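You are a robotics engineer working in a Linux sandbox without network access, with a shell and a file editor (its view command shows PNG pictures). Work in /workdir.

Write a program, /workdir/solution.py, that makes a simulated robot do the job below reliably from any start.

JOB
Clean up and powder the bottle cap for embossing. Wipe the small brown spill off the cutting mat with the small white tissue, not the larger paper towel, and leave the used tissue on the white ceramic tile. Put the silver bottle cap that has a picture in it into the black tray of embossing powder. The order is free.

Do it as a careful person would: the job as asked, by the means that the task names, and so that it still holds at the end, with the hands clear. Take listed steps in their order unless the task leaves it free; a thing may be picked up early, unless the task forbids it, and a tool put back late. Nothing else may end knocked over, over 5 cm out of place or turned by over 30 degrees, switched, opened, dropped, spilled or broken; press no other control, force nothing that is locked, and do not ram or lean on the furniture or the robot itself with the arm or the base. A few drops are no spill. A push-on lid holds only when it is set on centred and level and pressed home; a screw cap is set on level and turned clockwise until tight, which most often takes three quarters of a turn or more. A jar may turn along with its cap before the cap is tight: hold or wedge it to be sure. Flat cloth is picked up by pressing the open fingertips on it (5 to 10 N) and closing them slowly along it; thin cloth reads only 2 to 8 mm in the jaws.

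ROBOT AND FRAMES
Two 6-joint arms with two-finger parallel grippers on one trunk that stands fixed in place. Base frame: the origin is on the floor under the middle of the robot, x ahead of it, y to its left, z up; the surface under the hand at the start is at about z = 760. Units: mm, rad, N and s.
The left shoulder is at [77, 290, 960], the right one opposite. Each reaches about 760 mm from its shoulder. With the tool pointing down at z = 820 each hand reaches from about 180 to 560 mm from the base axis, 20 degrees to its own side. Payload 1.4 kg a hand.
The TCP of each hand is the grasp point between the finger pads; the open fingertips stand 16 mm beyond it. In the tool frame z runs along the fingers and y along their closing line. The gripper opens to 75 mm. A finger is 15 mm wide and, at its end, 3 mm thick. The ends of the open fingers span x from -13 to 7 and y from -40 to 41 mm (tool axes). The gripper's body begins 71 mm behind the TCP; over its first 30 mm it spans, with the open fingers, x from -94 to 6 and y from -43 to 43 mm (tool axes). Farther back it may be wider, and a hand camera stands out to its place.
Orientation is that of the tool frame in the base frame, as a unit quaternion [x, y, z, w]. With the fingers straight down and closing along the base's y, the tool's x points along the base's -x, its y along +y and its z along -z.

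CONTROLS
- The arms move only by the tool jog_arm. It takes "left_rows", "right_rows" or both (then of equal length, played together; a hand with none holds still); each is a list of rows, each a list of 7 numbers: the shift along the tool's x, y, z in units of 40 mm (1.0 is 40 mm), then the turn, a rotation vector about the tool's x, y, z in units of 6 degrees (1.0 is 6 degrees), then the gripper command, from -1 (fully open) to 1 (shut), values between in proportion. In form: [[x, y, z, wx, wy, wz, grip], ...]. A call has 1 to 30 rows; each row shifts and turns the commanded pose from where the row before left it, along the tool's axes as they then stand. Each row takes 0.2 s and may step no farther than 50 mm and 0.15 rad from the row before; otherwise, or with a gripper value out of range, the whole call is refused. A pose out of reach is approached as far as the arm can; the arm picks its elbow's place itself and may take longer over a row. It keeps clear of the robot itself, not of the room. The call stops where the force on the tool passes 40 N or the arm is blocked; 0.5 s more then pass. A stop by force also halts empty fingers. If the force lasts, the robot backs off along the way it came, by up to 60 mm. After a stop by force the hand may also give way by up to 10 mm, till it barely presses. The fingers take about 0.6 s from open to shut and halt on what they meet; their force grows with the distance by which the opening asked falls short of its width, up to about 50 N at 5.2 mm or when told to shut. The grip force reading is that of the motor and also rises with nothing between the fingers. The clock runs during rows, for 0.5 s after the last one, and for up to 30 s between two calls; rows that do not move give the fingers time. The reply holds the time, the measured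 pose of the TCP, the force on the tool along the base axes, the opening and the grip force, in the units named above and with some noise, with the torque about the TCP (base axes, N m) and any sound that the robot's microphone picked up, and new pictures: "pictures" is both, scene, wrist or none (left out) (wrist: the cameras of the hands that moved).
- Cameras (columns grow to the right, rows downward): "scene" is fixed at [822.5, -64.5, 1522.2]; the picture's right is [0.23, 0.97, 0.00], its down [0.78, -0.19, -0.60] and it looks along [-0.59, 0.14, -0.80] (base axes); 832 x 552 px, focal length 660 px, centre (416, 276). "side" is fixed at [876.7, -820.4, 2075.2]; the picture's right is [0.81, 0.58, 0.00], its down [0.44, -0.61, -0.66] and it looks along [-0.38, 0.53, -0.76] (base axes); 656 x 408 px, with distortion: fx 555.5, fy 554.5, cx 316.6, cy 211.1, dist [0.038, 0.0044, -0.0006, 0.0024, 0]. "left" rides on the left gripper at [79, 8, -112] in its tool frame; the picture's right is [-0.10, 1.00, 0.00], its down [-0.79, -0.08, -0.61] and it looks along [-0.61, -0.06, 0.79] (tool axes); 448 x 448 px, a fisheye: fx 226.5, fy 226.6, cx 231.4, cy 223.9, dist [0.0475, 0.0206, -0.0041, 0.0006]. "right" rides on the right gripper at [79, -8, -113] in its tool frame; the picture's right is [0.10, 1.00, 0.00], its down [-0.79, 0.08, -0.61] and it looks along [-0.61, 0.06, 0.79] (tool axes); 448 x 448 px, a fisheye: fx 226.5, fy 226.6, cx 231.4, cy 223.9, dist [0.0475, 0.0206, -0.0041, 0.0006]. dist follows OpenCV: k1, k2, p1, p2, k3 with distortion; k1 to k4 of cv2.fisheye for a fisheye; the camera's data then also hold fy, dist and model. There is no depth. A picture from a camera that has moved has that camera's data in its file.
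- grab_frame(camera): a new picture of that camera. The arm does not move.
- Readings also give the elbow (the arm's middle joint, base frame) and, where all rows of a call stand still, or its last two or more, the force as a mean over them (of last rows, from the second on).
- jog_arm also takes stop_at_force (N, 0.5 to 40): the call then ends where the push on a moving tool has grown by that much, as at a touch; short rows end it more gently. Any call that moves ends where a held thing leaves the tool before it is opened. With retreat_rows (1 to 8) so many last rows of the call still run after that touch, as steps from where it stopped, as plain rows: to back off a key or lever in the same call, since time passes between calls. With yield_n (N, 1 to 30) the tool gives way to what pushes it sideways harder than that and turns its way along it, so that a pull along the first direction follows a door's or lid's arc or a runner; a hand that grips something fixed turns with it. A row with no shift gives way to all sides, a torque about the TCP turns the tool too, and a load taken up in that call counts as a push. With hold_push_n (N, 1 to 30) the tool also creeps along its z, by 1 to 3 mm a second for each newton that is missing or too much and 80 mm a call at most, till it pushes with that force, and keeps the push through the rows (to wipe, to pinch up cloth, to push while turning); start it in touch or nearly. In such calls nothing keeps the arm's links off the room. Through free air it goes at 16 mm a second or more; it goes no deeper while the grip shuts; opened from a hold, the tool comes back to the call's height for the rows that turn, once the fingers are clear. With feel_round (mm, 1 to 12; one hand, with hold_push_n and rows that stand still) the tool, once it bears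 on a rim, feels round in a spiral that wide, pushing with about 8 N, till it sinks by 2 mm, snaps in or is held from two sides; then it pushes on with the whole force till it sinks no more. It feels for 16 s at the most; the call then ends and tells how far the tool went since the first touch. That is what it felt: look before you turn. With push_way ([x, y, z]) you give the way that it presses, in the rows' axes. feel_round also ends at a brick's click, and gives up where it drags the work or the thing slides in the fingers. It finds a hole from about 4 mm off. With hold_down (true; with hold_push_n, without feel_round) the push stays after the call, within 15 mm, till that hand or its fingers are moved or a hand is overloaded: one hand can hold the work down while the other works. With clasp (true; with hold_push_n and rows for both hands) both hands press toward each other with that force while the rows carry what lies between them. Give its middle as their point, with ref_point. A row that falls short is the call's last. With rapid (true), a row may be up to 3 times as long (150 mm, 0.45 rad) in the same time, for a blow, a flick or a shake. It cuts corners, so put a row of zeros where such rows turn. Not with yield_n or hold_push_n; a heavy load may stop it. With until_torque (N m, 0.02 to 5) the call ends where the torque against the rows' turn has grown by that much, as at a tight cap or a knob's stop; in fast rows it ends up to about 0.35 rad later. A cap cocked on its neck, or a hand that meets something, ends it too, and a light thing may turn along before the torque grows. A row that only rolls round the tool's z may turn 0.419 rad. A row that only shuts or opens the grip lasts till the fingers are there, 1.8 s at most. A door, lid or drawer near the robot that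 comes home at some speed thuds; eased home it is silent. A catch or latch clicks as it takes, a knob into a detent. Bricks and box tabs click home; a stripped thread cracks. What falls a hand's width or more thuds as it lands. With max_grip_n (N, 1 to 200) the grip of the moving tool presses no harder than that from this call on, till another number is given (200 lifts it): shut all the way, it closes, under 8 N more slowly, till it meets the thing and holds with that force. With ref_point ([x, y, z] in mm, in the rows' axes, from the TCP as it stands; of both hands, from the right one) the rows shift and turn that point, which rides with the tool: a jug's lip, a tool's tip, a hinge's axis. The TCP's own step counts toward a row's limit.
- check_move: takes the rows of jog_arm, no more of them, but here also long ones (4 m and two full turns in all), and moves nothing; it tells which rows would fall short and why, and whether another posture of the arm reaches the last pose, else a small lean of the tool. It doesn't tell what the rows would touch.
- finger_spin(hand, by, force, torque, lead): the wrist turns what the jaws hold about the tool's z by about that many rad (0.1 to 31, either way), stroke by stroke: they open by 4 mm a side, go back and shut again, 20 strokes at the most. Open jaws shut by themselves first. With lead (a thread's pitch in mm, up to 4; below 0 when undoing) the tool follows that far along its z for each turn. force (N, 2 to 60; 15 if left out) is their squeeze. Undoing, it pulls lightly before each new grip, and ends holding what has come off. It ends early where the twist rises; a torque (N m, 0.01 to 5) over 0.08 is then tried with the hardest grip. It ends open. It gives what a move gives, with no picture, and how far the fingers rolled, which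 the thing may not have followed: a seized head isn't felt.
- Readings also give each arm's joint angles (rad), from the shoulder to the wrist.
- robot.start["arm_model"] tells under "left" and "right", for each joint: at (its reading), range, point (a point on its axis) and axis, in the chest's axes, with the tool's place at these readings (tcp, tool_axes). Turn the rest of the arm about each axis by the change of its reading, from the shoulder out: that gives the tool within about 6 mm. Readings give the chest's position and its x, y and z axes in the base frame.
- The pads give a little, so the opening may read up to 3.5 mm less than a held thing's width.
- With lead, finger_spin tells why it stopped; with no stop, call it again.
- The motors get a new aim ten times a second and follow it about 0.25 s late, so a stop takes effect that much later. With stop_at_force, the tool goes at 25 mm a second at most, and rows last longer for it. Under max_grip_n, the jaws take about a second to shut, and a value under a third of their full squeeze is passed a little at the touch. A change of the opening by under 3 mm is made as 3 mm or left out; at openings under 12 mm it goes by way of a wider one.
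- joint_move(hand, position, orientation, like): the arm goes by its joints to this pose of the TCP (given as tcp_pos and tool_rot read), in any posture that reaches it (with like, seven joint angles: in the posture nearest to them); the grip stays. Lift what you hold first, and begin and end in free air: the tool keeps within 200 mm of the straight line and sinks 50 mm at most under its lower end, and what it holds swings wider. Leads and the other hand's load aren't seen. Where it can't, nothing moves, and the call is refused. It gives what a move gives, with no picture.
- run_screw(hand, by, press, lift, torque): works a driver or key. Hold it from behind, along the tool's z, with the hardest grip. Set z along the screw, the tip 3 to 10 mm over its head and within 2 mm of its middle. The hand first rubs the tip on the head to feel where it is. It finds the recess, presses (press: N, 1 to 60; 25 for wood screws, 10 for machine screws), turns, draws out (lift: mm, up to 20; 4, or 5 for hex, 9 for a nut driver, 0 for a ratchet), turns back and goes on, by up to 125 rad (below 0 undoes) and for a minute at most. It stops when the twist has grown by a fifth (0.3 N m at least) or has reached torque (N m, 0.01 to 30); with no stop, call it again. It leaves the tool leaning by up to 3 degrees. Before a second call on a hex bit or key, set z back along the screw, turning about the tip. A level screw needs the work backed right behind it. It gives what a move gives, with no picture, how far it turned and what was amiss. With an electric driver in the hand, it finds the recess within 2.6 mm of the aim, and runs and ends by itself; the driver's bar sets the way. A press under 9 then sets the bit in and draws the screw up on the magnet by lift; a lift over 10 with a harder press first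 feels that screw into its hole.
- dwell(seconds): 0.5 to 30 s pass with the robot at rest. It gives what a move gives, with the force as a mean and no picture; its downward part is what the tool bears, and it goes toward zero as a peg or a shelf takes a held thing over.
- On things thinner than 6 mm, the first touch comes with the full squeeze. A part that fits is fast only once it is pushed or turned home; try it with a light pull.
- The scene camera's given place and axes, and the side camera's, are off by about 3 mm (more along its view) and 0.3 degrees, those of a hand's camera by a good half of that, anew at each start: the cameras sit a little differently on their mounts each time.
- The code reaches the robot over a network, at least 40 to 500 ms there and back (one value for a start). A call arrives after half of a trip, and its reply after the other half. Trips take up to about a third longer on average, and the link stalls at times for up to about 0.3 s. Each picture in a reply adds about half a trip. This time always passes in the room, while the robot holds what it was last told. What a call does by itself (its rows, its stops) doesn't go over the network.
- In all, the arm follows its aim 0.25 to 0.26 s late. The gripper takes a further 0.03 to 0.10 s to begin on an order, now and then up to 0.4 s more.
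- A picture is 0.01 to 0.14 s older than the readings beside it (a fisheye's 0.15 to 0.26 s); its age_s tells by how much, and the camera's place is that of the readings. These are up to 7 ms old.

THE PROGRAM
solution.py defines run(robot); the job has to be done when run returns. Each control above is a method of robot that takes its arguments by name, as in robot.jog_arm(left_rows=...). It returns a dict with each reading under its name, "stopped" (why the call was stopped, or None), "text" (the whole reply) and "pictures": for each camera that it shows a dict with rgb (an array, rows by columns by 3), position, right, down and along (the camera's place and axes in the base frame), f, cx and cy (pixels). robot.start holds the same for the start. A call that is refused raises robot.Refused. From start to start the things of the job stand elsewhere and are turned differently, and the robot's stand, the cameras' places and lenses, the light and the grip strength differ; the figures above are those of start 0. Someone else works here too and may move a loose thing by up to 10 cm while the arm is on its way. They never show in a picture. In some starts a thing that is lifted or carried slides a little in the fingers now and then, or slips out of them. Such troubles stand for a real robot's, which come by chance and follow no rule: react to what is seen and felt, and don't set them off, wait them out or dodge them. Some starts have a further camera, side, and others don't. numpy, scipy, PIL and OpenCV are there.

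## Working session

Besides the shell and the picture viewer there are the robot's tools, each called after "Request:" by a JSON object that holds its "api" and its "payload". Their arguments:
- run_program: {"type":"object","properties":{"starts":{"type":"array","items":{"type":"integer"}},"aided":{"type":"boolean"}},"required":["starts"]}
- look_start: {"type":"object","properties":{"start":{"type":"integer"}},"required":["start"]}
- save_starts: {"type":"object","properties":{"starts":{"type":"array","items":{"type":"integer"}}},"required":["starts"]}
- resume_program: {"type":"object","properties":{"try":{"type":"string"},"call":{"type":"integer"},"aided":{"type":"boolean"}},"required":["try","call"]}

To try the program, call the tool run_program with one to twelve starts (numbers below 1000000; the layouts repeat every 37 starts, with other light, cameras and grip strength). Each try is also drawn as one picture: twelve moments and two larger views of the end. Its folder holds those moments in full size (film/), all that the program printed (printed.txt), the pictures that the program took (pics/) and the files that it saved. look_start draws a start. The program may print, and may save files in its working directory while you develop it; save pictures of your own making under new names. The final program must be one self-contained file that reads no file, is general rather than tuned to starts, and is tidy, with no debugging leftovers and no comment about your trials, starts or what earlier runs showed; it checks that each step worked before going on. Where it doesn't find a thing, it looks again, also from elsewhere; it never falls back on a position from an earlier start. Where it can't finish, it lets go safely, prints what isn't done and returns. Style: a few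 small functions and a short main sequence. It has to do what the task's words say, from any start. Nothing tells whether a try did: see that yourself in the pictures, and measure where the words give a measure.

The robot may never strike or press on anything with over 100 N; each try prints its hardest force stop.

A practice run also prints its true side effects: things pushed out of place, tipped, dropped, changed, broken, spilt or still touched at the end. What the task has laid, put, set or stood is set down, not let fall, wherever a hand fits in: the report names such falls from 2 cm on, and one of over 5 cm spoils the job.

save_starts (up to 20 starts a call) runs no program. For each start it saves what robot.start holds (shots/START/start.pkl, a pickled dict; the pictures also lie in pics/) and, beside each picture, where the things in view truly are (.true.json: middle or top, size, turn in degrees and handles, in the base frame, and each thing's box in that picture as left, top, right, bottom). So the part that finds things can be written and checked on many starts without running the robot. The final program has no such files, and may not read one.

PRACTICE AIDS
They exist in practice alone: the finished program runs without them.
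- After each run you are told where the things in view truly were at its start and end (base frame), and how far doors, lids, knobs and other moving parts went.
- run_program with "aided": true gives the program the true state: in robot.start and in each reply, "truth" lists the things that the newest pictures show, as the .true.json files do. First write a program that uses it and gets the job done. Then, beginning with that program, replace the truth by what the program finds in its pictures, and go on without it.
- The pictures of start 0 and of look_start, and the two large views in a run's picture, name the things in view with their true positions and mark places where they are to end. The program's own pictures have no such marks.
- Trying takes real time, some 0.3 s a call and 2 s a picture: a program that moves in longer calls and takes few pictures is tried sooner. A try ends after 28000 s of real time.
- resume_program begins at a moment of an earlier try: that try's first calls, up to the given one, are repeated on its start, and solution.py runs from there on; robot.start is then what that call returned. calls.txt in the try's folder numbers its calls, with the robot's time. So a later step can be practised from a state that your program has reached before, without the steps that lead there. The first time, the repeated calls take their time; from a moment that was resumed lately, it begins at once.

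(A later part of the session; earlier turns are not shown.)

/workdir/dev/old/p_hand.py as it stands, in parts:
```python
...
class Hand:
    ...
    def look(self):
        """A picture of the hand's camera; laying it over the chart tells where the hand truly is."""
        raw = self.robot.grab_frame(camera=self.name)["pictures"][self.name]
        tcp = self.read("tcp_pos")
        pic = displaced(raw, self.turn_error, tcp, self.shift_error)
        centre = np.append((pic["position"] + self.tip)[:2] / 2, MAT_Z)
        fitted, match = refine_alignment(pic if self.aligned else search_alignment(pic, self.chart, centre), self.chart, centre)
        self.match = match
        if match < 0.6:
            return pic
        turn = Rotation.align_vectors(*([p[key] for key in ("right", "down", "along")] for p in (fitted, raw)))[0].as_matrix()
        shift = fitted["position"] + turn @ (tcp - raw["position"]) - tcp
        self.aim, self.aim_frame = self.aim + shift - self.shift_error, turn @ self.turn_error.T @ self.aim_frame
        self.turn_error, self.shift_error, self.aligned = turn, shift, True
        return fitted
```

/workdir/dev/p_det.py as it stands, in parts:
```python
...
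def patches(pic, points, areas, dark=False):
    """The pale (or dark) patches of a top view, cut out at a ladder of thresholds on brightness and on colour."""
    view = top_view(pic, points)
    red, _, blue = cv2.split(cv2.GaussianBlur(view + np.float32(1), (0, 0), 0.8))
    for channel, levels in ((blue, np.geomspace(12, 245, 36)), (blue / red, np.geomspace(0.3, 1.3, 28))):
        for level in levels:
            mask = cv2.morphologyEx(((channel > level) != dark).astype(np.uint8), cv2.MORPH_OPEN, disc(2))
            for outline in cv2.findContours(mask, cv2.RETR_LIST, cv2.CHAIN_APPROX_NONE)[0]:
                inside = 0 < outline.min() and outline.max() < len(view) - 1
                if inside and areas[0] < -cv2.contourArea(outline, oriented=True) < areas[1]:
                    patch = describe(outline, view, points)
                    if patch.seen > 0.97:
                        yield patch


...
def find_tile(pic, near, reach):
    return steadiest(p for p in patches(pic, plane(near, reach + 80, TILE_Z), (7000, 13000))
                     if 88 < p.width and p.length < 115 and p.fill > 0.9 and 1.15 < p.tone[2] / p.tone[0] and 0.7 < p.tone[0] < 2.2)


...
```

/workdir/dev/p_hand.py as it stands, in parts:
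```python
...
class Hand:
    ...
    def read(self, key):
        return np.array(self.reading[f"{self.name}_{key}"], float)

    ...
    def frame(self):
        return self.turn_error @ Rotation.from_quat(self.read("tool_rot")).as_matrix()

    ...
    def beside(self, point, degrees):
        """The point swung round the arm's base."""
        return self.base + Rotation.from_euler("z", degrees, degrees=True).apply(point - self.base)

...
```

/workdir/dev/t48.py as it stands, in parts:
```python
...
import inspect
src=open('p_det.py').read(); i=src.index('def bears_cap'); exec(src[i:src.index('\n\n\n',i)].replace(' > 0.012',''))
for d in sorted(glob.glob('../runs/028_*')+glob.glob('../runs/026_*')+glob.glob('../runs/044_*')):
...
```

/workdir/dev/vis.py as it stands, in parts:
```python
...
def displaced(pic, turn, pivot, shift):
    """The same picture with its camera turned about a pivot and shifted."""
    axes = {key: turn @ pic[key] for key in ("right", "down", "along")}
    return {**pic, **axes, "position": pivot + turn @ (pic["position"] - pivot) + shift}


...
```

```bash
cd /workdir/dev; cat p_hand.py
```

```text
# ---------------------------------------------------------------- moving a hand

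class Trouble(Exception):
    """A step has not worked."""


class Hand:
    """One arm, steered by the point between its fingertips, in the frame of the chart."""

    def __init__(self, robot, name):
        self.robot, self.name, self.reading = robot, name, robot.start
        self.base = np.array(robot.start["arm_model"][name]["point"][0]) + robot.start["chest position"]
        self.chart, self.aligned, self.parked = None, False, False
        self.turn_error, self.shift_error = np.eye(3), np.zeros(3)
        self.gap, self.held = OPEN, None
        self.gripped_at, self.missed_at, self.grip_offset = self.base, self.base, np.zeros(3)
        self.camera = displaced(robot.start["pictures"][name], self.frame.T, self.read("tcp_pos"), -self.read("tcp_pos"))
        self.wedges, self.tip_in_tool = wedge_fits(self.camera), TIP

    def read(self, key):
        return np.array(self.reading[f"{self.name}_{key}"], float)

    @property
    def frame(self):
        return self.turn_error @ Rotation.from_quat(self.read("tool_rot")).as_matrix()

    @property
    def tip(self):
        return self.read("tcp_pos") + self.shift_error + self.frame @ self.tip_in_tool

    def reach(self, point):
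        return apart(point, self.base)

    def beside(self, point, degrees):
        """The point swung round the arm's base."""
        return self.base + Rotation.from_euler("z", degrees, degrees=True).apply(point - self.base)

    def lean_for(self, point, twist=0.0):
        """How far the fingers have to lean outward to reach the point, in degrees."""
        needed = 0.225 * (self.reach(point) - 455) + 0.05 * max(point[2] - MAT_Z - 60, 0)
        return max(needed / np.cos(np.radians(twist)), 20)

    def frame_for(self, point, twist=0.0):
        """Fingers down with a level closing line, heading away from the arm's base but for the twist."""
        x, y, _ = point - self.base
        angles = np.degrees(np.arctan2(y, x)) + twist, 180 - min(self.lean_for(point, twist), 45)
        return Rotation.from_euler("ZY", angles, degrees=True).as_matrix()

    def jog(self, shift=np.zeros(3), frame=None, gap=None, step=8.0, rows=1, rest=0, **options):
        """Shift the fingertips along the base axes, while turning into a frame and going to an opening."""
        frame = self.frame if frame is None else frame
        gap = self.gap if gap is None else gap
        shift = shift + (self.frame - frame) @ self.tip_in_tool
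        turn = Rotation.from_matrix(self.frame.T @ frame).as_rotvec()
        count = int(np.ceil(max(np.linalg.norm(shift) / step, np.linalg.norm(turn) / 0.09, rows, 1)))
        plan = []
        for i, opening in enumerate(np.linspace(self.gap, gap, count + 1)[1:]):
            axes = Rotation.from_quat(self.read("tool_rot")) * Rotation.from_rotvec(turn * i / count)
            plan.append([*axes.inv().apply(shift) / count / 40, *np.degrees(turn) / count / 6, 1 - opening / 37.5])
        plan = np.array(plan + [[0] * 6 + plan[-1][6:]] * rest).tolist()
        self.gap, self.parked = gap, False
        for first in range(0, len(plan), 30):
            self.reading = self.robot.jog_arm(**{f"{self.name}_rows": plan[first:first + 30]}, **options)
            stopped = self.reading["stopped"]
            if self.held:
                self.check_grip()
            if stopped:
                raise Trouble(f"the {self.name} arm stopped: {stopped}")

    def check_grip(self):
        """A thing that slides may be caught again: it is lost only if the jaws stay empty."""
        for _ in range(2):
            if self.read("finger_gap") > self.held.thinnest and self.read("gripper_force") > 1.5:
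                return
            self.reading = self.robot.dwell(seconds=2)
        lost, self.held = self.held, None
        lost.at = level(self.tip, MAT_Z)
        raise Trouble(f"the {lost.name} is not in the fingers")

    def go(self, point, frame=None, within=12.0, **options):
        """Move by what the hand lacks of this pose, up to four times, which takes up the joints' lag."""
        frame = self.frame if frame is None else frame
        for gain in (1, 0.7, 0.7, 0.7):
            self.jog(gain * (point - self.tip), frame, **options)
            if np.linalg.norm(point - self.tip) < within:
                return
        if np.linalg.norm(point - self.tip) > within + 12:
            raise Trouble(f"the {self.name} hand does not get where it is sent")

    def rise(self):
        """Straight up, clear of everything on the desk."""
        if self.tip[2] < MAT_Z + CARRY - 15:
            self.go(level(self.tip, MAT_Z + CARRY), within=15, step=10)

    def swing(self, ahead, aside):
        """To a high point, so far ahead of the arm's base and so far out to its side."""
        point = level(self.base + [ahead, aside * np.sign(self.base[1]), 0], MAT_Z + 200)
        self.go(point, self.frame_for(point), 40, step=25)

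    def travel(self, point, height, twist=0.0, **options):
        """Up, and across to this height over a place."""
        if self.parked:
            self.swing(240, 130)
        self.rise()
        point = level(point, MAT_Z + height)
        self.go(point, self.frame_for(point, twist), step=15 if self.held else 25, **options)

    def park(self):
        """Round to the arm's own side, clear of the other arm and of the cameras' view."""
        if not self.parked:
            self.rise()
            self.swing(240, 130)
            self.swing(0, 280)
            self.parked = True

    def press(self, depth):
        """Rest the fingertips on what lies below, the command this far beyond, drawing back as the wrist gives."""
        along = self.frame[:, 2]
        way = -UP + 0.9 * level(along, 0) / along[2]
        command = self.tip[2]
        for _ in range(8):
            pressed = self.tip[2] - command
            if pressed > depth - 1.5 and (self.tip[2] < MAT_Z + 6 or pressed > depth + 4):
                break
            down = max(depth + 1 - pressed, 5)
            command -= down
            self.jog(down * way, step=5, rest=1)
        if abs(self.tip[2] - MAT_Z) > 16:
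            raise Trouble(f"the {self.name} hand did not come down on the desk")

    def fit(self, pic, raw, centre):
        """Match, turn and shift of the hand's true pose against the one that is read, starting from a guess."""
        fitted, match, share = refine_alignment(pic, self.chart, centre)
        axes = [[p[key] for key in ("right", "down", "along")] for p in (fitted, raw)]
        turn, tcp = Rotation.align_vectors(*axes)[0], self.read("tcp_pos")
        shift = fitted["position"] + turn.apply(tcp - raw["position"]) - tcp
        likely = match + share > 1.17 and np.linalg.norm(shift) < 24 and turn.magnitude() < 0.15
        return match * likely, turn.as_matrix(), shift

    def look(self, align=True):
        """A picture of the hand's camera; laying it over the chart tells where the hand truly is."""
        raw = self.robot.grab_frame(camera=self.name)["pictures"][self.name]
        if self.gap == OPEN:
            self.wedges = np.maximum(self.wedges, wedge_fits({**self.camera, "rgb": raw["rgb"]}))
            self.tip_in_tool = sighted_tip(self.wedges, self.camera["position"])
        pic = displaced(raw, self.turn_error, self.read("tcp_pos"), self.shift_error)
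        centre = level((pic["position"] + self.tip) / 2, MAT_Z)
        if align:
            fits = [self.fit(pic, raw, centre)]
            if not self.aligned or fits[0][0] < 0.65:
                spread = ((-2, 0, 2), 9) if self.aligned else ((-6, -3, 0, 3, 6), 25)
                fits = fits * self.aligned + [self.fit(search_alignment(pic, self.chart, centre, *spread), raw, centre)]
            match, turn, shift = max(fits, key=lambda fit: fit[0])
            if match > 0.55:
                self.turn_error, self.shift_error, self.aligned = turn, shift, True
        return displaced(raw, self.turn_error, self.read("tcp_pos"), self.shift_error)
```

```bash
cd /workdir/dev; cat m2.py
```

```text
# ---------------------------------------------------------------- looking, picking and placing

def nearest(hands, point):
    """The hand nearest to a place; the other one makes way."""
    hand, other = sorted(hands, key=lambda hand: hand.reach(point))
    other.park()
    return hand


def overview(hands, camera="scene"):
    """A picture of a fixed camera, with the arms out of its way."""
    for hand in hands:
        hand.park()
    return hands[0].robot.grab_frame(camera=camera)["pictures"][camera]


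def views(hands):
    """New pictures of the desk: from the fixed cameras first, then from the hands."""
    for camera in ("scene", "side"):
        if camera in hands[0].robot.start["pictures"]:
            yield overview(hands, camera)
    for x, y in LOOKOUTS:
        point = np.array([x, y, MAT_Z])
        hand = nearest(hands, point)
        hand.travel(point, 130)
        yield hand.look()


def locate(hands, thing, align=True):
    """Look for a thing from close by: where it last was, then wherever a search of the desk suggests."""
    for guess in itertools.chain([thing], (thing.find(pic, MIDDLE, ANYWHERE) for pic in views(hands))):
        if guess and guess.at is not None and min(hand.reach(guess.at) for hand in hands) < 690:
            hand = nearest(hands, guess.at)
            hand.travel(guess.at + 30 * (hand.base - guess.at) / hand.reach(guess.at), 120)
            pic = hand.look(align)
            found = thing.find(pic, guess.at, CLOSE)
            if found:
                thing.at, found.pic = found.at, pic
                return found
    raise Trouble(f"the {thing.name} was not found")


def plan_grip(hands, thing, goal):
    """The hand and twist with room for the fingers, an upright grip and reach for the goal; best one not yet tried."""
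    at, tall = thing.at, tall_things(overview(hands), thing.at)

    def cost(option):
        hand, twist = option
        lean, cramped = hand.lean_for(at, twist), np.sum(tall * footprint(hand.frame_for(at, twist)))
        leaning = max(lean, min(hand.lean_for(goal), 40)) + 0.3 * lean + 10 * max(lean - 45, 0)
        return cramped / 15 + leaning + 0.05 * abs(twist) + 4 * thing.tried.count(option)

    thing.tried.append(min(itertools.product(hands, range(-60, 61, 15)), key=cost))
    return thing.tried[-1]


def approach(hand, thing, twist):
    """Come down over a thing, watching it, till the fingertips are just above it."""
    hand.travel(thing.at, CARRY, twist, gap=thing.opening)
    for height in (60, 34):
        hand.go(level(thing.at, MAT_Z + height), hand.frame_for(thing.at, twist), 8)
        found = thing.find(hand.look(), thing.at, 40)
        if not found or apart(found.at, thing.at) > 25:
            raise Trouble(f"the {thing.name} is no longer where it was")
        thing.at = level(found.at, MAT_Z)
    slid, hand.missed_at = thing.at - hand.missed_at, hand.base
    if 2 < np.linalg.norm(slid) < 60:  # a grip that misses pushes the thing to where the fingers should have been
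        hand.grip_offset += 2 * slid / np.linalg.norm(slid)


def straddle(hand, thing, twist):
    """Rest the fingertips on the mat on either side of a thing, their lowest corners just short of its middle."""
    frame = hand.frame_for(thing.at, twist)
    ahead = np.cross(frame[:, 1], UP)
    wanted = thing.at + hand.grip_offset - 2.2 * ahead
    aim = wanted + 1.2 * ahead
    for _ in range(3):
        for height, within in ((18, 8), (6, 3)):
            hand.go(aim + height * UP, frame, within)
        hand.press(thing.depth)
        error = (wanted - hand.tip) @ ahead
        if abs(error) < thing.slack:
            return
        aim += 0.7 * error * ahead


def pick(hands, thing, goal):
    """Find a thing, close the fingers of the best hand on it slowly, and lift it."""
    locate(hands, thing)
    hand, twist = plan_grip(hands, thing, goal)
    approach(hand, thing, twist)
    straddle(hand, thing, twist)
    hand.gripped_at, thing.find = thing.at, thing.find_handled
    for force in thing.squeezes:
        hand.jog(gap=thing.shut, rows=int((hand.gap - thing.shut) / 3.1), rest=3, max_grip_n=force)
    width = hand.read("finger_gap")
    if not thing.widths[0] < width < thing.widths[1]:
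        hand.missed_at = thing.at
        hand.jog(gap=width + 8, rest=3)
        raise Trouble(f"the fingers have missed the {thing.name}")
    hand.held = thing
    hand.jog((thing.depth + 10) * UP)
    hand.rise()
    if hand.read("finger_gap") < width - thing.slack:
        raise Trouble(f"the {thing.name} has slid in the fingers")
    return hand


def set_down(hand, at):
    """Lower what the hand holds onto a place, let go of it and rise."""
    frame, thing = hand.frame_for(at), hand.held
    for height, within in ((41, 8), (20, 8), (8, 5), (0, 3)):
        hand.go(at + (thing.hangs + height) * UP, frame, within)
    hand.held, thing.at = None, at
    hand.jog(gap=thing.release, rows=8, rest=2)
    hand.go(at + 45 * UP, frame, 5)


def put(hand, place):
    """Carry the held thing up to its place, make sure where that is now, swing in low over it and set it down."""
    turn = np.copysign(place.aside, np.cross(place.at - hand.base, hand.tip - hand.base)[2])
    for height in (CARRY, 120, 120, 150):
        hand.travel(hand.beside(place.at, turn), height, -2.5 * turn)
        found = place.find(hand.look(align=False), place.at, CLOSE)
        if found:
            moved, place.at = apart(found.at, place.at), found.at
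            if moved < 25:
                break
    else:
        raise Trouble(f"the {place.name} is no longer where it was")
    for left in np.arange(place.aside, 0, -5):
        point = level(hand.beside(place.at, np.copysign(left, turn)), place.surface + 43 + left / 3)
        hand.go(point, hand.frame_for(point), 4)
    set_down(hand, level(place.at, place.surface))


# ---------------------------------------------------------------- the job

def measure(hand, spill):
    """Look at the spill from just beyond it, where the held tissue hides none of it."""
    hand.travel(spill.at + 30 * (spill.at - hand.base) / hand.reach(spill.at), 85)
    return stain(hand.look(), spill.at)


def rub(hand, at, height):
    """Let the tissue soak on a place, then wipe to and fro with the fingertips this far clear of the mat."""
    frame = hand.frame_for(at)
    hand.go(at + 30 * UP, frame)
    hand.look()
    hand.go(at + 16 * UP, frame, 4)
    hand.go(at + (height + 2) * UP, frame, 2)
    hand.robot.dwell(seconds=4)
    for ahead, aside in ((0, 42), (8, -42), (16, 42), (8, -42)):
        hand.jog(at + [ahead, aside, height] - hand.tip, frame, step=10)
    hand.jog(30 * UP, step=15)


def wipe(hand, spill):
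    """Wipe twice, and then a little lower for as long as more than a thin film shows."""
    brown, at = measure(hand, spill)
    spill.brown = np.maximum(spill.brown, brown)
    rub(hand, at, 3.5)
    for height in (3.5, 2.5, 2):
        rub(hand, at, height)
        spill.gone = np.all(measure(hand, spill)[0] < [0.4, 0.34] * spill.brown)
        if spill.gone:
            return


def shed(hand, tile):
    """A wet tissue may cling to a finger: pin it on the tile with the other one and open the jaws, till it stays."""
    at = level(tile.at, TILE_Z)
    frame, sign = hand.frame_for(at), 1
    for _ in range(6):
        offset = tissue_offset(hand.look(align=False), at)
        if offset is not None and (np.linalg.norm(offset) < 20 or offset @ np.cross(frame[:, 1], UP) < 10):
            return
        sign = -sign if offset is None else -np.sign(offset @ frame[:, 1])
        side = sign * frame[:, 1]
        rolled = Rotation.from_rotvec(0.35 * np.cross(UP, side)).as_matrix() @ frame
        hand.go(at + 22 * side + 22 * UP, rolled, 6, gap=12)
        hand.go(at + 8 * side + 8 * UP, rolled, 4)
        hand.press(8)
        hand.jog(-18 * sign * rolled[:, 1] - 8 * UP, gap=48, rows=9, rest=2)
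        hand.jog(22 * UP)
        hand.go(at + 45 * UP, frame, 5)


def clean_up(hands, spill, tissue, tile):
    """Whether the used tissue lies on the tile; if not, wipe the spill with it and bring it there."""
    offset = tissue_offset(locate(hands, tile, align=False).pic, tile.at)
    if offset is not None and np.linalg.norm(offset) < 36 and np.any(spill.brown):
        return True
    if spill.at is None:
        locate(hands, spill)
    hand = pick(hands, tissue, tile.at)
    if not spill.gone:
        wipe(hand, spill)
    put(hand, tile)
    shed(hand, tile)


def powder_cap(hands, cap, tray):
    """Whether the cap lies in the tray; if not, bring it there, or to where the other hand can take it."""
    if bears_cap(locate(hands, tray, align=False).pic, tray.at):
        return True
    room = find_room(overview(hands), MIDDLE, 80)
    hand = pick(hands, cap, tray.at)
    if hand.lean_for(tray.at) < 40:
        put(hand, tray)
    else:
        hand.travel(room, CARRY)
        hand.look()
        set_down(hand, room)


def withdraw(hands):
    for hand in hands:
        hand.park()
    return True


def persist(step, hands, *things):
    """Repeat a step till it finds its work done; what a failed try leaves in a hand is put back first."""
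    for _ in range(TRIES):
        try:
            for hand in hands:
                if hand.held:
                    hand.travel(hand.gripped_at, CARRY)
                    set_down(hand, hand.gripped_at)
            if step(hands, *things):
                return True
        except (Trouble, hands[0].robot.Refused) as trouble:
            print(f"Trying again: {trouble}")
    return False


def make_chart(hands):
    chart = overview(hands)
    for hand in hands:
        hand.chart = chart
        hand.look(align=False)
    return True


def things():
    """What the job is about: how each thing is found, and how it is gripped or what is set down on it."""
    spill = SimpleNamespace(name="spill", find=find_spill, at=None, brown=0, gone=False)
    tile = SimpleNamespace(name="tile", find=find_tile, at=None, surface=TILE_Z, aside=0)
    tray = SimpleNamespace(name="tray", find=find_tray, at=None, surface=POWDER_Z, aside=15)
    tissue = SimpleNamespace(name="tissue", find=find_tissue, find_handled=find_handled_tissue, at=None, tried=[],
                             opening=24, slack=8, depth=18, shut=1.0, squeezes=[200], widths=(0.5, 12), thinnest=0.5,
                             hangs=10.5, release=40)
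    cap = SimpleNamespace(name="cap", find=find_cap, find_handled=find_handled_cap, at=None, tried=[],
                          opening=45, slack=2, depth=14, shut=0.0, squeezes=[4, 15, 5], widths=(24, 36), thinnest=2,
                          hangs=1.5, release=48)
    return spill, tissue, tile, cap, tray


def run(robot):
    hands = [Hand(robot, name) for name in ("left", "right")]
    spill, tissue, tile, cap, tray = things()
    if not persist(make_chart, hands):
        return print("Not done: anything, for the arms do not move out of the camera's view.")
    if not persist(clean_up, hands, spill, tissue, tile):
        print("Not done: the used tissue is not on the tile.")
    if not spill.gone:
        print("Not done: the spill is not wiped off.")
    if not persist(powder_cap, hands, cap, tray):
        print("Not done: the cap is not in the tray.")
    if not persist(withdraw, hands):
        print("Not done: the hands are not clear.")
```

```bash
cd /workdir/dev; mkdir -p old/v073; cp vis.py p_det.py p_hand.py m2.py old/v073/
python3 - <<'E'
import re
s=open('m2.py').read()
s=s.replace("""    for left in np.arange(place.aside, 0, -5):
        point = level(hand.beside(place.at, np.copysign(left, turn)), place.surface + 43 + left / 3)""",
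"""    for angle in np.arange(place.aside, 0, -5):
        point = level(hand.beside(place.at, np.copysign(angle, turn)), place.surface + 43 + angle / 3)""")
open('m2.py','w').write(s)
s=open('p_det.py').read()
s=s.replace("""    for channel, levels in ((blue, np.geomspace(12, 245, 36)), (blue / red, np.geomspace(0.3, 1.3, 28))):
        for level in levels:
            mask = cv2.morphologyEx(((channel > level) != dark)""","""    for channel, ladder in ((blue, np.geomspace(12, 245, 36)), (blue / red, np.geomspace(0.3, 1.3, 28))):
        for threshold in ladder:
            mask = cv2.morphologyEx(((channel > threshold) != dark)""")
s=s.replace("""                     if 88 < p.width and p.length < 115 and p.fill > 0.9 and 1.15 < p.tone[2] / p.tone[0] and 0.7 < p.tone[0] < 2.2)""",
"""                     if 88 < p.width and p.length < 115 and p.fill > 0.9
                     and 1.15 < p.tone[2] / p.tone[0] and 0.7 < p.tone[0] < 2.2)""")
open('p_det.py','w').write(s)
E
cat vis.py p_det.py p_hand.py m2.py > /tmp/final.py; awk 'length>120{print FILENAME": "FNR": "length": "$0}' /tmp/final.py; python3 -m pyflakes /tmp/final.py 2>&1 | head; grep -c . /tmp/final.py
grep -h "powder_ca/put" ../runs/073_*/log.txt | head -40; grep ^target ../runs/073_*/log.txt
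```

```text
/tmp/final.py: 94: 121:     """Fine camera pose by Gauss-Newton steps on the mat's print; also the correlation and the share of the view used."""
/tmp/final.py: 316: 121:         self.camera = displaced(robot.start["pictures"][name], self.frame.T, self.read("tcp_pos"), -self.read("tcp_pos"))
python3.13: No module named pyflakes
597
#28 r powder_ca/put       look at [590.6 -32.8 850. ] [64.3 40.2 -0.4] match 0.77 0.00 err [ 1.4 -0.8  0.8] [-0.4  2.1 -2.5]
    r powder_ca/put       t=227 at [603.9 -49.1 819.1] [25.4 32.4  0.4] off [-0.5 -1.3 -1.9] F [-9.5 -5.   0.6] gap 32.5 8.0 
    r powder_ca/put       t=229 at [581.8  -0.3 819.1] [29.3 32.6  0.3] off [ 1.4  1.  -0.2] F [2.5 0.9 0. ] gap 32.5 7.9 
    r powder_ca/put       t=231 at [550.   40.3 810.2] [34.7 31.7  0.1] off [-2.4 -2.6 -7.5] F [-5.6 -4.1 -0.6] gap 32.5 7.6 
    r powder_ca/put       t=232 at [551.   42.4 809.7] [35.  32.3 -0. ] off [-1.4 -0.5 -8. ] F [7.7 5.4 0. ] gap 32.5 8.2 
    r powder_ca/put       t=233 at [549.6  41.3 810. ] [35.1 31.9  0. ] off [-2.8 -1.6 -7.7] F [ 4.9  3.1 -2.6] gap 32.5 8.3 
    r powder_ca/put       t=234 at [551.8  42.8 817.1] [35.  32.8  0. ] off [-0.5 -0.1 -0.5] F [ 2.2  1.6 -2.8] gap 32.5 7.6 
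#31 l powder_ca/put       look at [492.   31.7 847. ] [ 5.6 20.2 -0.5] match 0.00 0.00 err [ 5.6 15.  -3.5] [-0.3  3.5  1.3]
    l powder_ca/put       t=302 at [486.9  38.1 820.5] [-31.3  19.9   0.5] off [-1.4 -0.6 -0.5] F [ 1.5 -1.3 -0.9] gap 31.5 7.7 
    l powder_ca/put       t=305 at [508.   76.5 820.4] [-26.7  20.   -0.1] off [-1.5 -0.5  1.1] F [ 4.5 -4.3 -0.5] gap 31.5 7.4 
    l powder_ca/put       t=307 at [526.9 118.2 818.2] [-21.4  20.1  -0.1] off [-0.3  1.1  0.5] F [ 3.7 -1.1 -0.2] gap 31.5 7.6 
#29 r powder_ca/put       look at [605.7 -59.7 844.2] [61.1 41.2  0.5] match 0.75 0.00 err [ -2.  -15.5  -4. ] [0.3 2.  0.9]
#30 r powder_ca/put       look at [607.2 -61.5 876.7] [61.5 43.8  0.2] match 0.75 0.00 err [ -2.  -15.5  -4. ] [0.3 2.  0.9]
    r powder_ca/put       t=227 at [618.6 -69.6 839.4] [22.6 34.8  0.6] off [ 4.8 -0.7 18.4] F [-1.7 -1.  -0.2] gap 31.7 3.3 
    r powder_ca/put       t=228 at [614.2 -69.4 825.2] [22.6 32.5  0.1] off [ 0.4 -0.6  4.2] F [-14.1  -7.7  -0.1] gap 31.7 3.3 
    r powder_ca/put       t=229 at [614.8 -68.7 825.7] [22.6 32.6  0. ] off [1.  0.1 4.7] F [-6.9 -4.8  1.5] gap 31.7 3.0 
    r powder_ca/put       t=230 at [613.1 -69.7 819.1] [22.6 32.2 -0.1] off [-0.7 -0.8 -1.9] F [-12.9  -5.8   0.4] gap 31.7 3.1 
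    r powder_ca/put       t=232 at [590.4 -20.9 817.9] [27.5 32.4 -0.1] off [-1.2  0.6 -1.4] F [-6.6 -4.9 -1. ] gap 31.7 3.9 
    r powder_ca/put       t=234 at [566.3  23.7 817.6] [32.5 33.  -0.1] off [ 1.1 -0.  -0.1] F [-11.6  -9.2  -0.9] gap 31.7 3.5 
#29 l powder_ca/put       look at [468.8 141.8 844.6] [16.3 20.1 -0.5] match 0.79 0.00 err [-3.3  8.  -3.3] [ 0.6  1.9 -0.1]
    l powder_ca/put       t=242 at [460.2 148.2 825.2] [-20.4  20.    0.4] off [2.2 1.  4.2] F [ 4.3 -1.5 -0.1] gap 31.9 6.9 
    l powder_ca/put       t=243 at [458.1 148.6 820.3] [-20.7  20.    0. ] off [ 0.   1.4 -0.7] F [-1.3 -0.2 -1.9] gap 31.9 6.6 
    l powder_ca/put       t=244 at [469.1 181.3 820.2] [-16.4  20.   -0.2] off [-0.7 -1.2  0.9] F [ 1.6 -1.2  0. ] gap 31.9 6.9 
    l powder_ca/put       t=246 at [478.7 218.7 817.9] [-11.3  20.3   0. ] off [0.1 0.  0.3] F [ 4.  -1.5 -1.5] gap 31.9 6.8 
#29 l powder_ca/put       look at [456.2 105.4 846. ] [11.1 20.  -0.8] match 0.88 0.00 err [-0.4  1.8 -1.2] [ 4.  -0.7 -0.3]
    l powder_ca/put       t=249 at [464.  115.3 829.2] [-23.8  20.7   0.7] off [3.5 0.3 8.2] F [ 2.2 -1.2  1.2] gap 31.6 6.8 
    l powder_ca/put       t=250 at [461.4 115.3 824.7] [-24.9  20.4  -0.2] off [0.9 0.3 3.7] F [-8.2  2.7  0.9] gap 31.6 7.6 
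    l powder_ca/put       t=251 at [474.6 150.  818.3] [-20.3  19.8  -0.1] off [-0.5 -0.6 -1. ] F [-6.   1.4 -1.4] gap 31.6 7.4 
    l powder_ca/put       t=253 at [486.1 186.9 818.6] [-15.   20.1   0.1] off [-0.4 -0.4  0.9] F [-2.2 -0.3  0.5] gap 31.6 7.6 
#28 l powder_ca/put       look at [482.7  74.7 847.5] [ 9.6 20.3 -0.6] match 0.86 0.00 err [ 3.2 -0.8 -2.3] [-0.5 -0.1 -0.1]
    l powder_ca/put       t=234 at [478.2  79.  824.2] [-27.3  20.1   0.1] off [-1.   2.1  3.2] F [ 7.9 -5.7 -0.5] gap 31.6 3.7 
    l powder_ca/put       t=236 at [495.6 113.8 821.8] [-23.4  20.4  -0. ] off [-1.4 -0.4  2.5] F [-5.9  3.2 -0.6] gap 31.6 4.2 
    l powder_ca/put       t=238 at [511.7 152.8 820.1] [-18.1  19.9  -0.1] off [ 0.2 -0.2  2.4] F [ 2.9 -1.1 -0.1] gap 31.6 3.8 
../runs/073_start207/log.txt:target tissue [ 563.8 -136.5  762. ] lead 1.3 lean 21 offset [0. 0. 0.]
../runs/073_start207/log.txt:target cap [545. -70. 762.] lead 1.9 lean 21 offset [0. 0. 0.]
../runs/073_start210/log.txt:target tissue [619.4 -34.5 762. ] lead -0.6 lean 40 offset [0. 0. 0.]
../runs/073_start210/log.txt:target cap [588.  16. 762.] lead 2.4 lean 34 offset [0. 0. 0.]
../runs/073_start215/log.txt:target tissue [ 615.1 -147.1  762. ] lead 1.4 lean 29 offset [0. 0. 0.]
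../runs/073_start215/log.txt:target cap [622. -90. 762.] lead 1.8 lean 35 offset [0. 0. 0.]
../runs/073_start217/log.txt:target tissue [563.3 -40.3 762. ] lead 0.2 lean 27 offset [0. 0. 0.]
../runs/073_start217/log.txt:target cap [456.  63. 762.] lead 0.3 lean 21 offset [0. 0. 0.]
../runs/073_start218/log.txt:target tissue [564.7 -91.6 762. ] lead 1.2 lean 22 offset [0. 0. 0.]
../runs/073_start218/log.txt:target cap [482.  17. 762.] lead 0.6 lean 21 offset [0. 0. 0.]
../runs/073_start219/log.txt:target tissue [ 619.6 -144.7  762. ] lead 1.9 lean 30 offset [0. 0. 0.]
../runs/073_start219/log.txt:target cap [537. -24. 762.] lead 2.3 lean 29 offset [0. 0. 0.]
```

```bash
cd /workdir/dev
python3 - <<'E'
s=open('vis.py').read()
s=s.replace('''"""Fine camera pose by Gauss-Newton steps on the mat's print; also the correlation and the share of the view used."""''','''"""Fine camera pose by Gauss-Newton steps on the mat's print; also the match and the share of the view used."""''')
open('vis.py','w').write(s)
s=open('p_hand.py').read()
s=s.replace('''        self.camera = displaced(robot.start["pictures"][name], self.frame.T, self.read("tcp_pos"), -self.read("tcp_pos"))
''','''        tcp = self.read("tcp_pos")
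        self.camera = displaced(robot.start["pictures"][name], self.frame.T, tcp, -tcp)
''')
open('p_hand.py','w').write(s)
E
cat vis.py p_det.py p_hand.py m2.py > ../solution.py; cd ..; python3 -c "import ast;ast.parse(open('solution.py').read())"; awk 'length>120' solution.py; grep -n -B3 -A1 "^# ---" solution.py | head -60; grep -n "open(\|log(\|pickle\|truth" solution.py | grep -v "np.log"; cp solution.py dev/final_a.py
```

```text
29-    return np.append(point[:2], z)
30-
31-
32:# ---------------------------------------------------------------- cameras
33-
--
124-    return tip if fits.max((1, 2)).min() > 0.75 and np.linalg.norm(tip - TIP) < 12 else TIP
125-
126-
127:# ---------------------------------------------------------------- finding things
128-
--
297-    return cv2.circle(needed, (int(170 + y), int(170 + x)), 28, 1, -1) if height < 78 else needed
298-
299-
300:# ---------------------------------------------------------------- moving a hand
301-
--
456-        return displaced(raw, self.turn_error, self.read("tcp_pos"), self.shift_error)
457-
458-
459:# ---------------------------------------------------------------- looking, picking and placing
460-
--
592-    set_down(hand, level(place.at, place.surface))
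593-
594-
595:# ---------------------------------------------------------------- the job
596-
```

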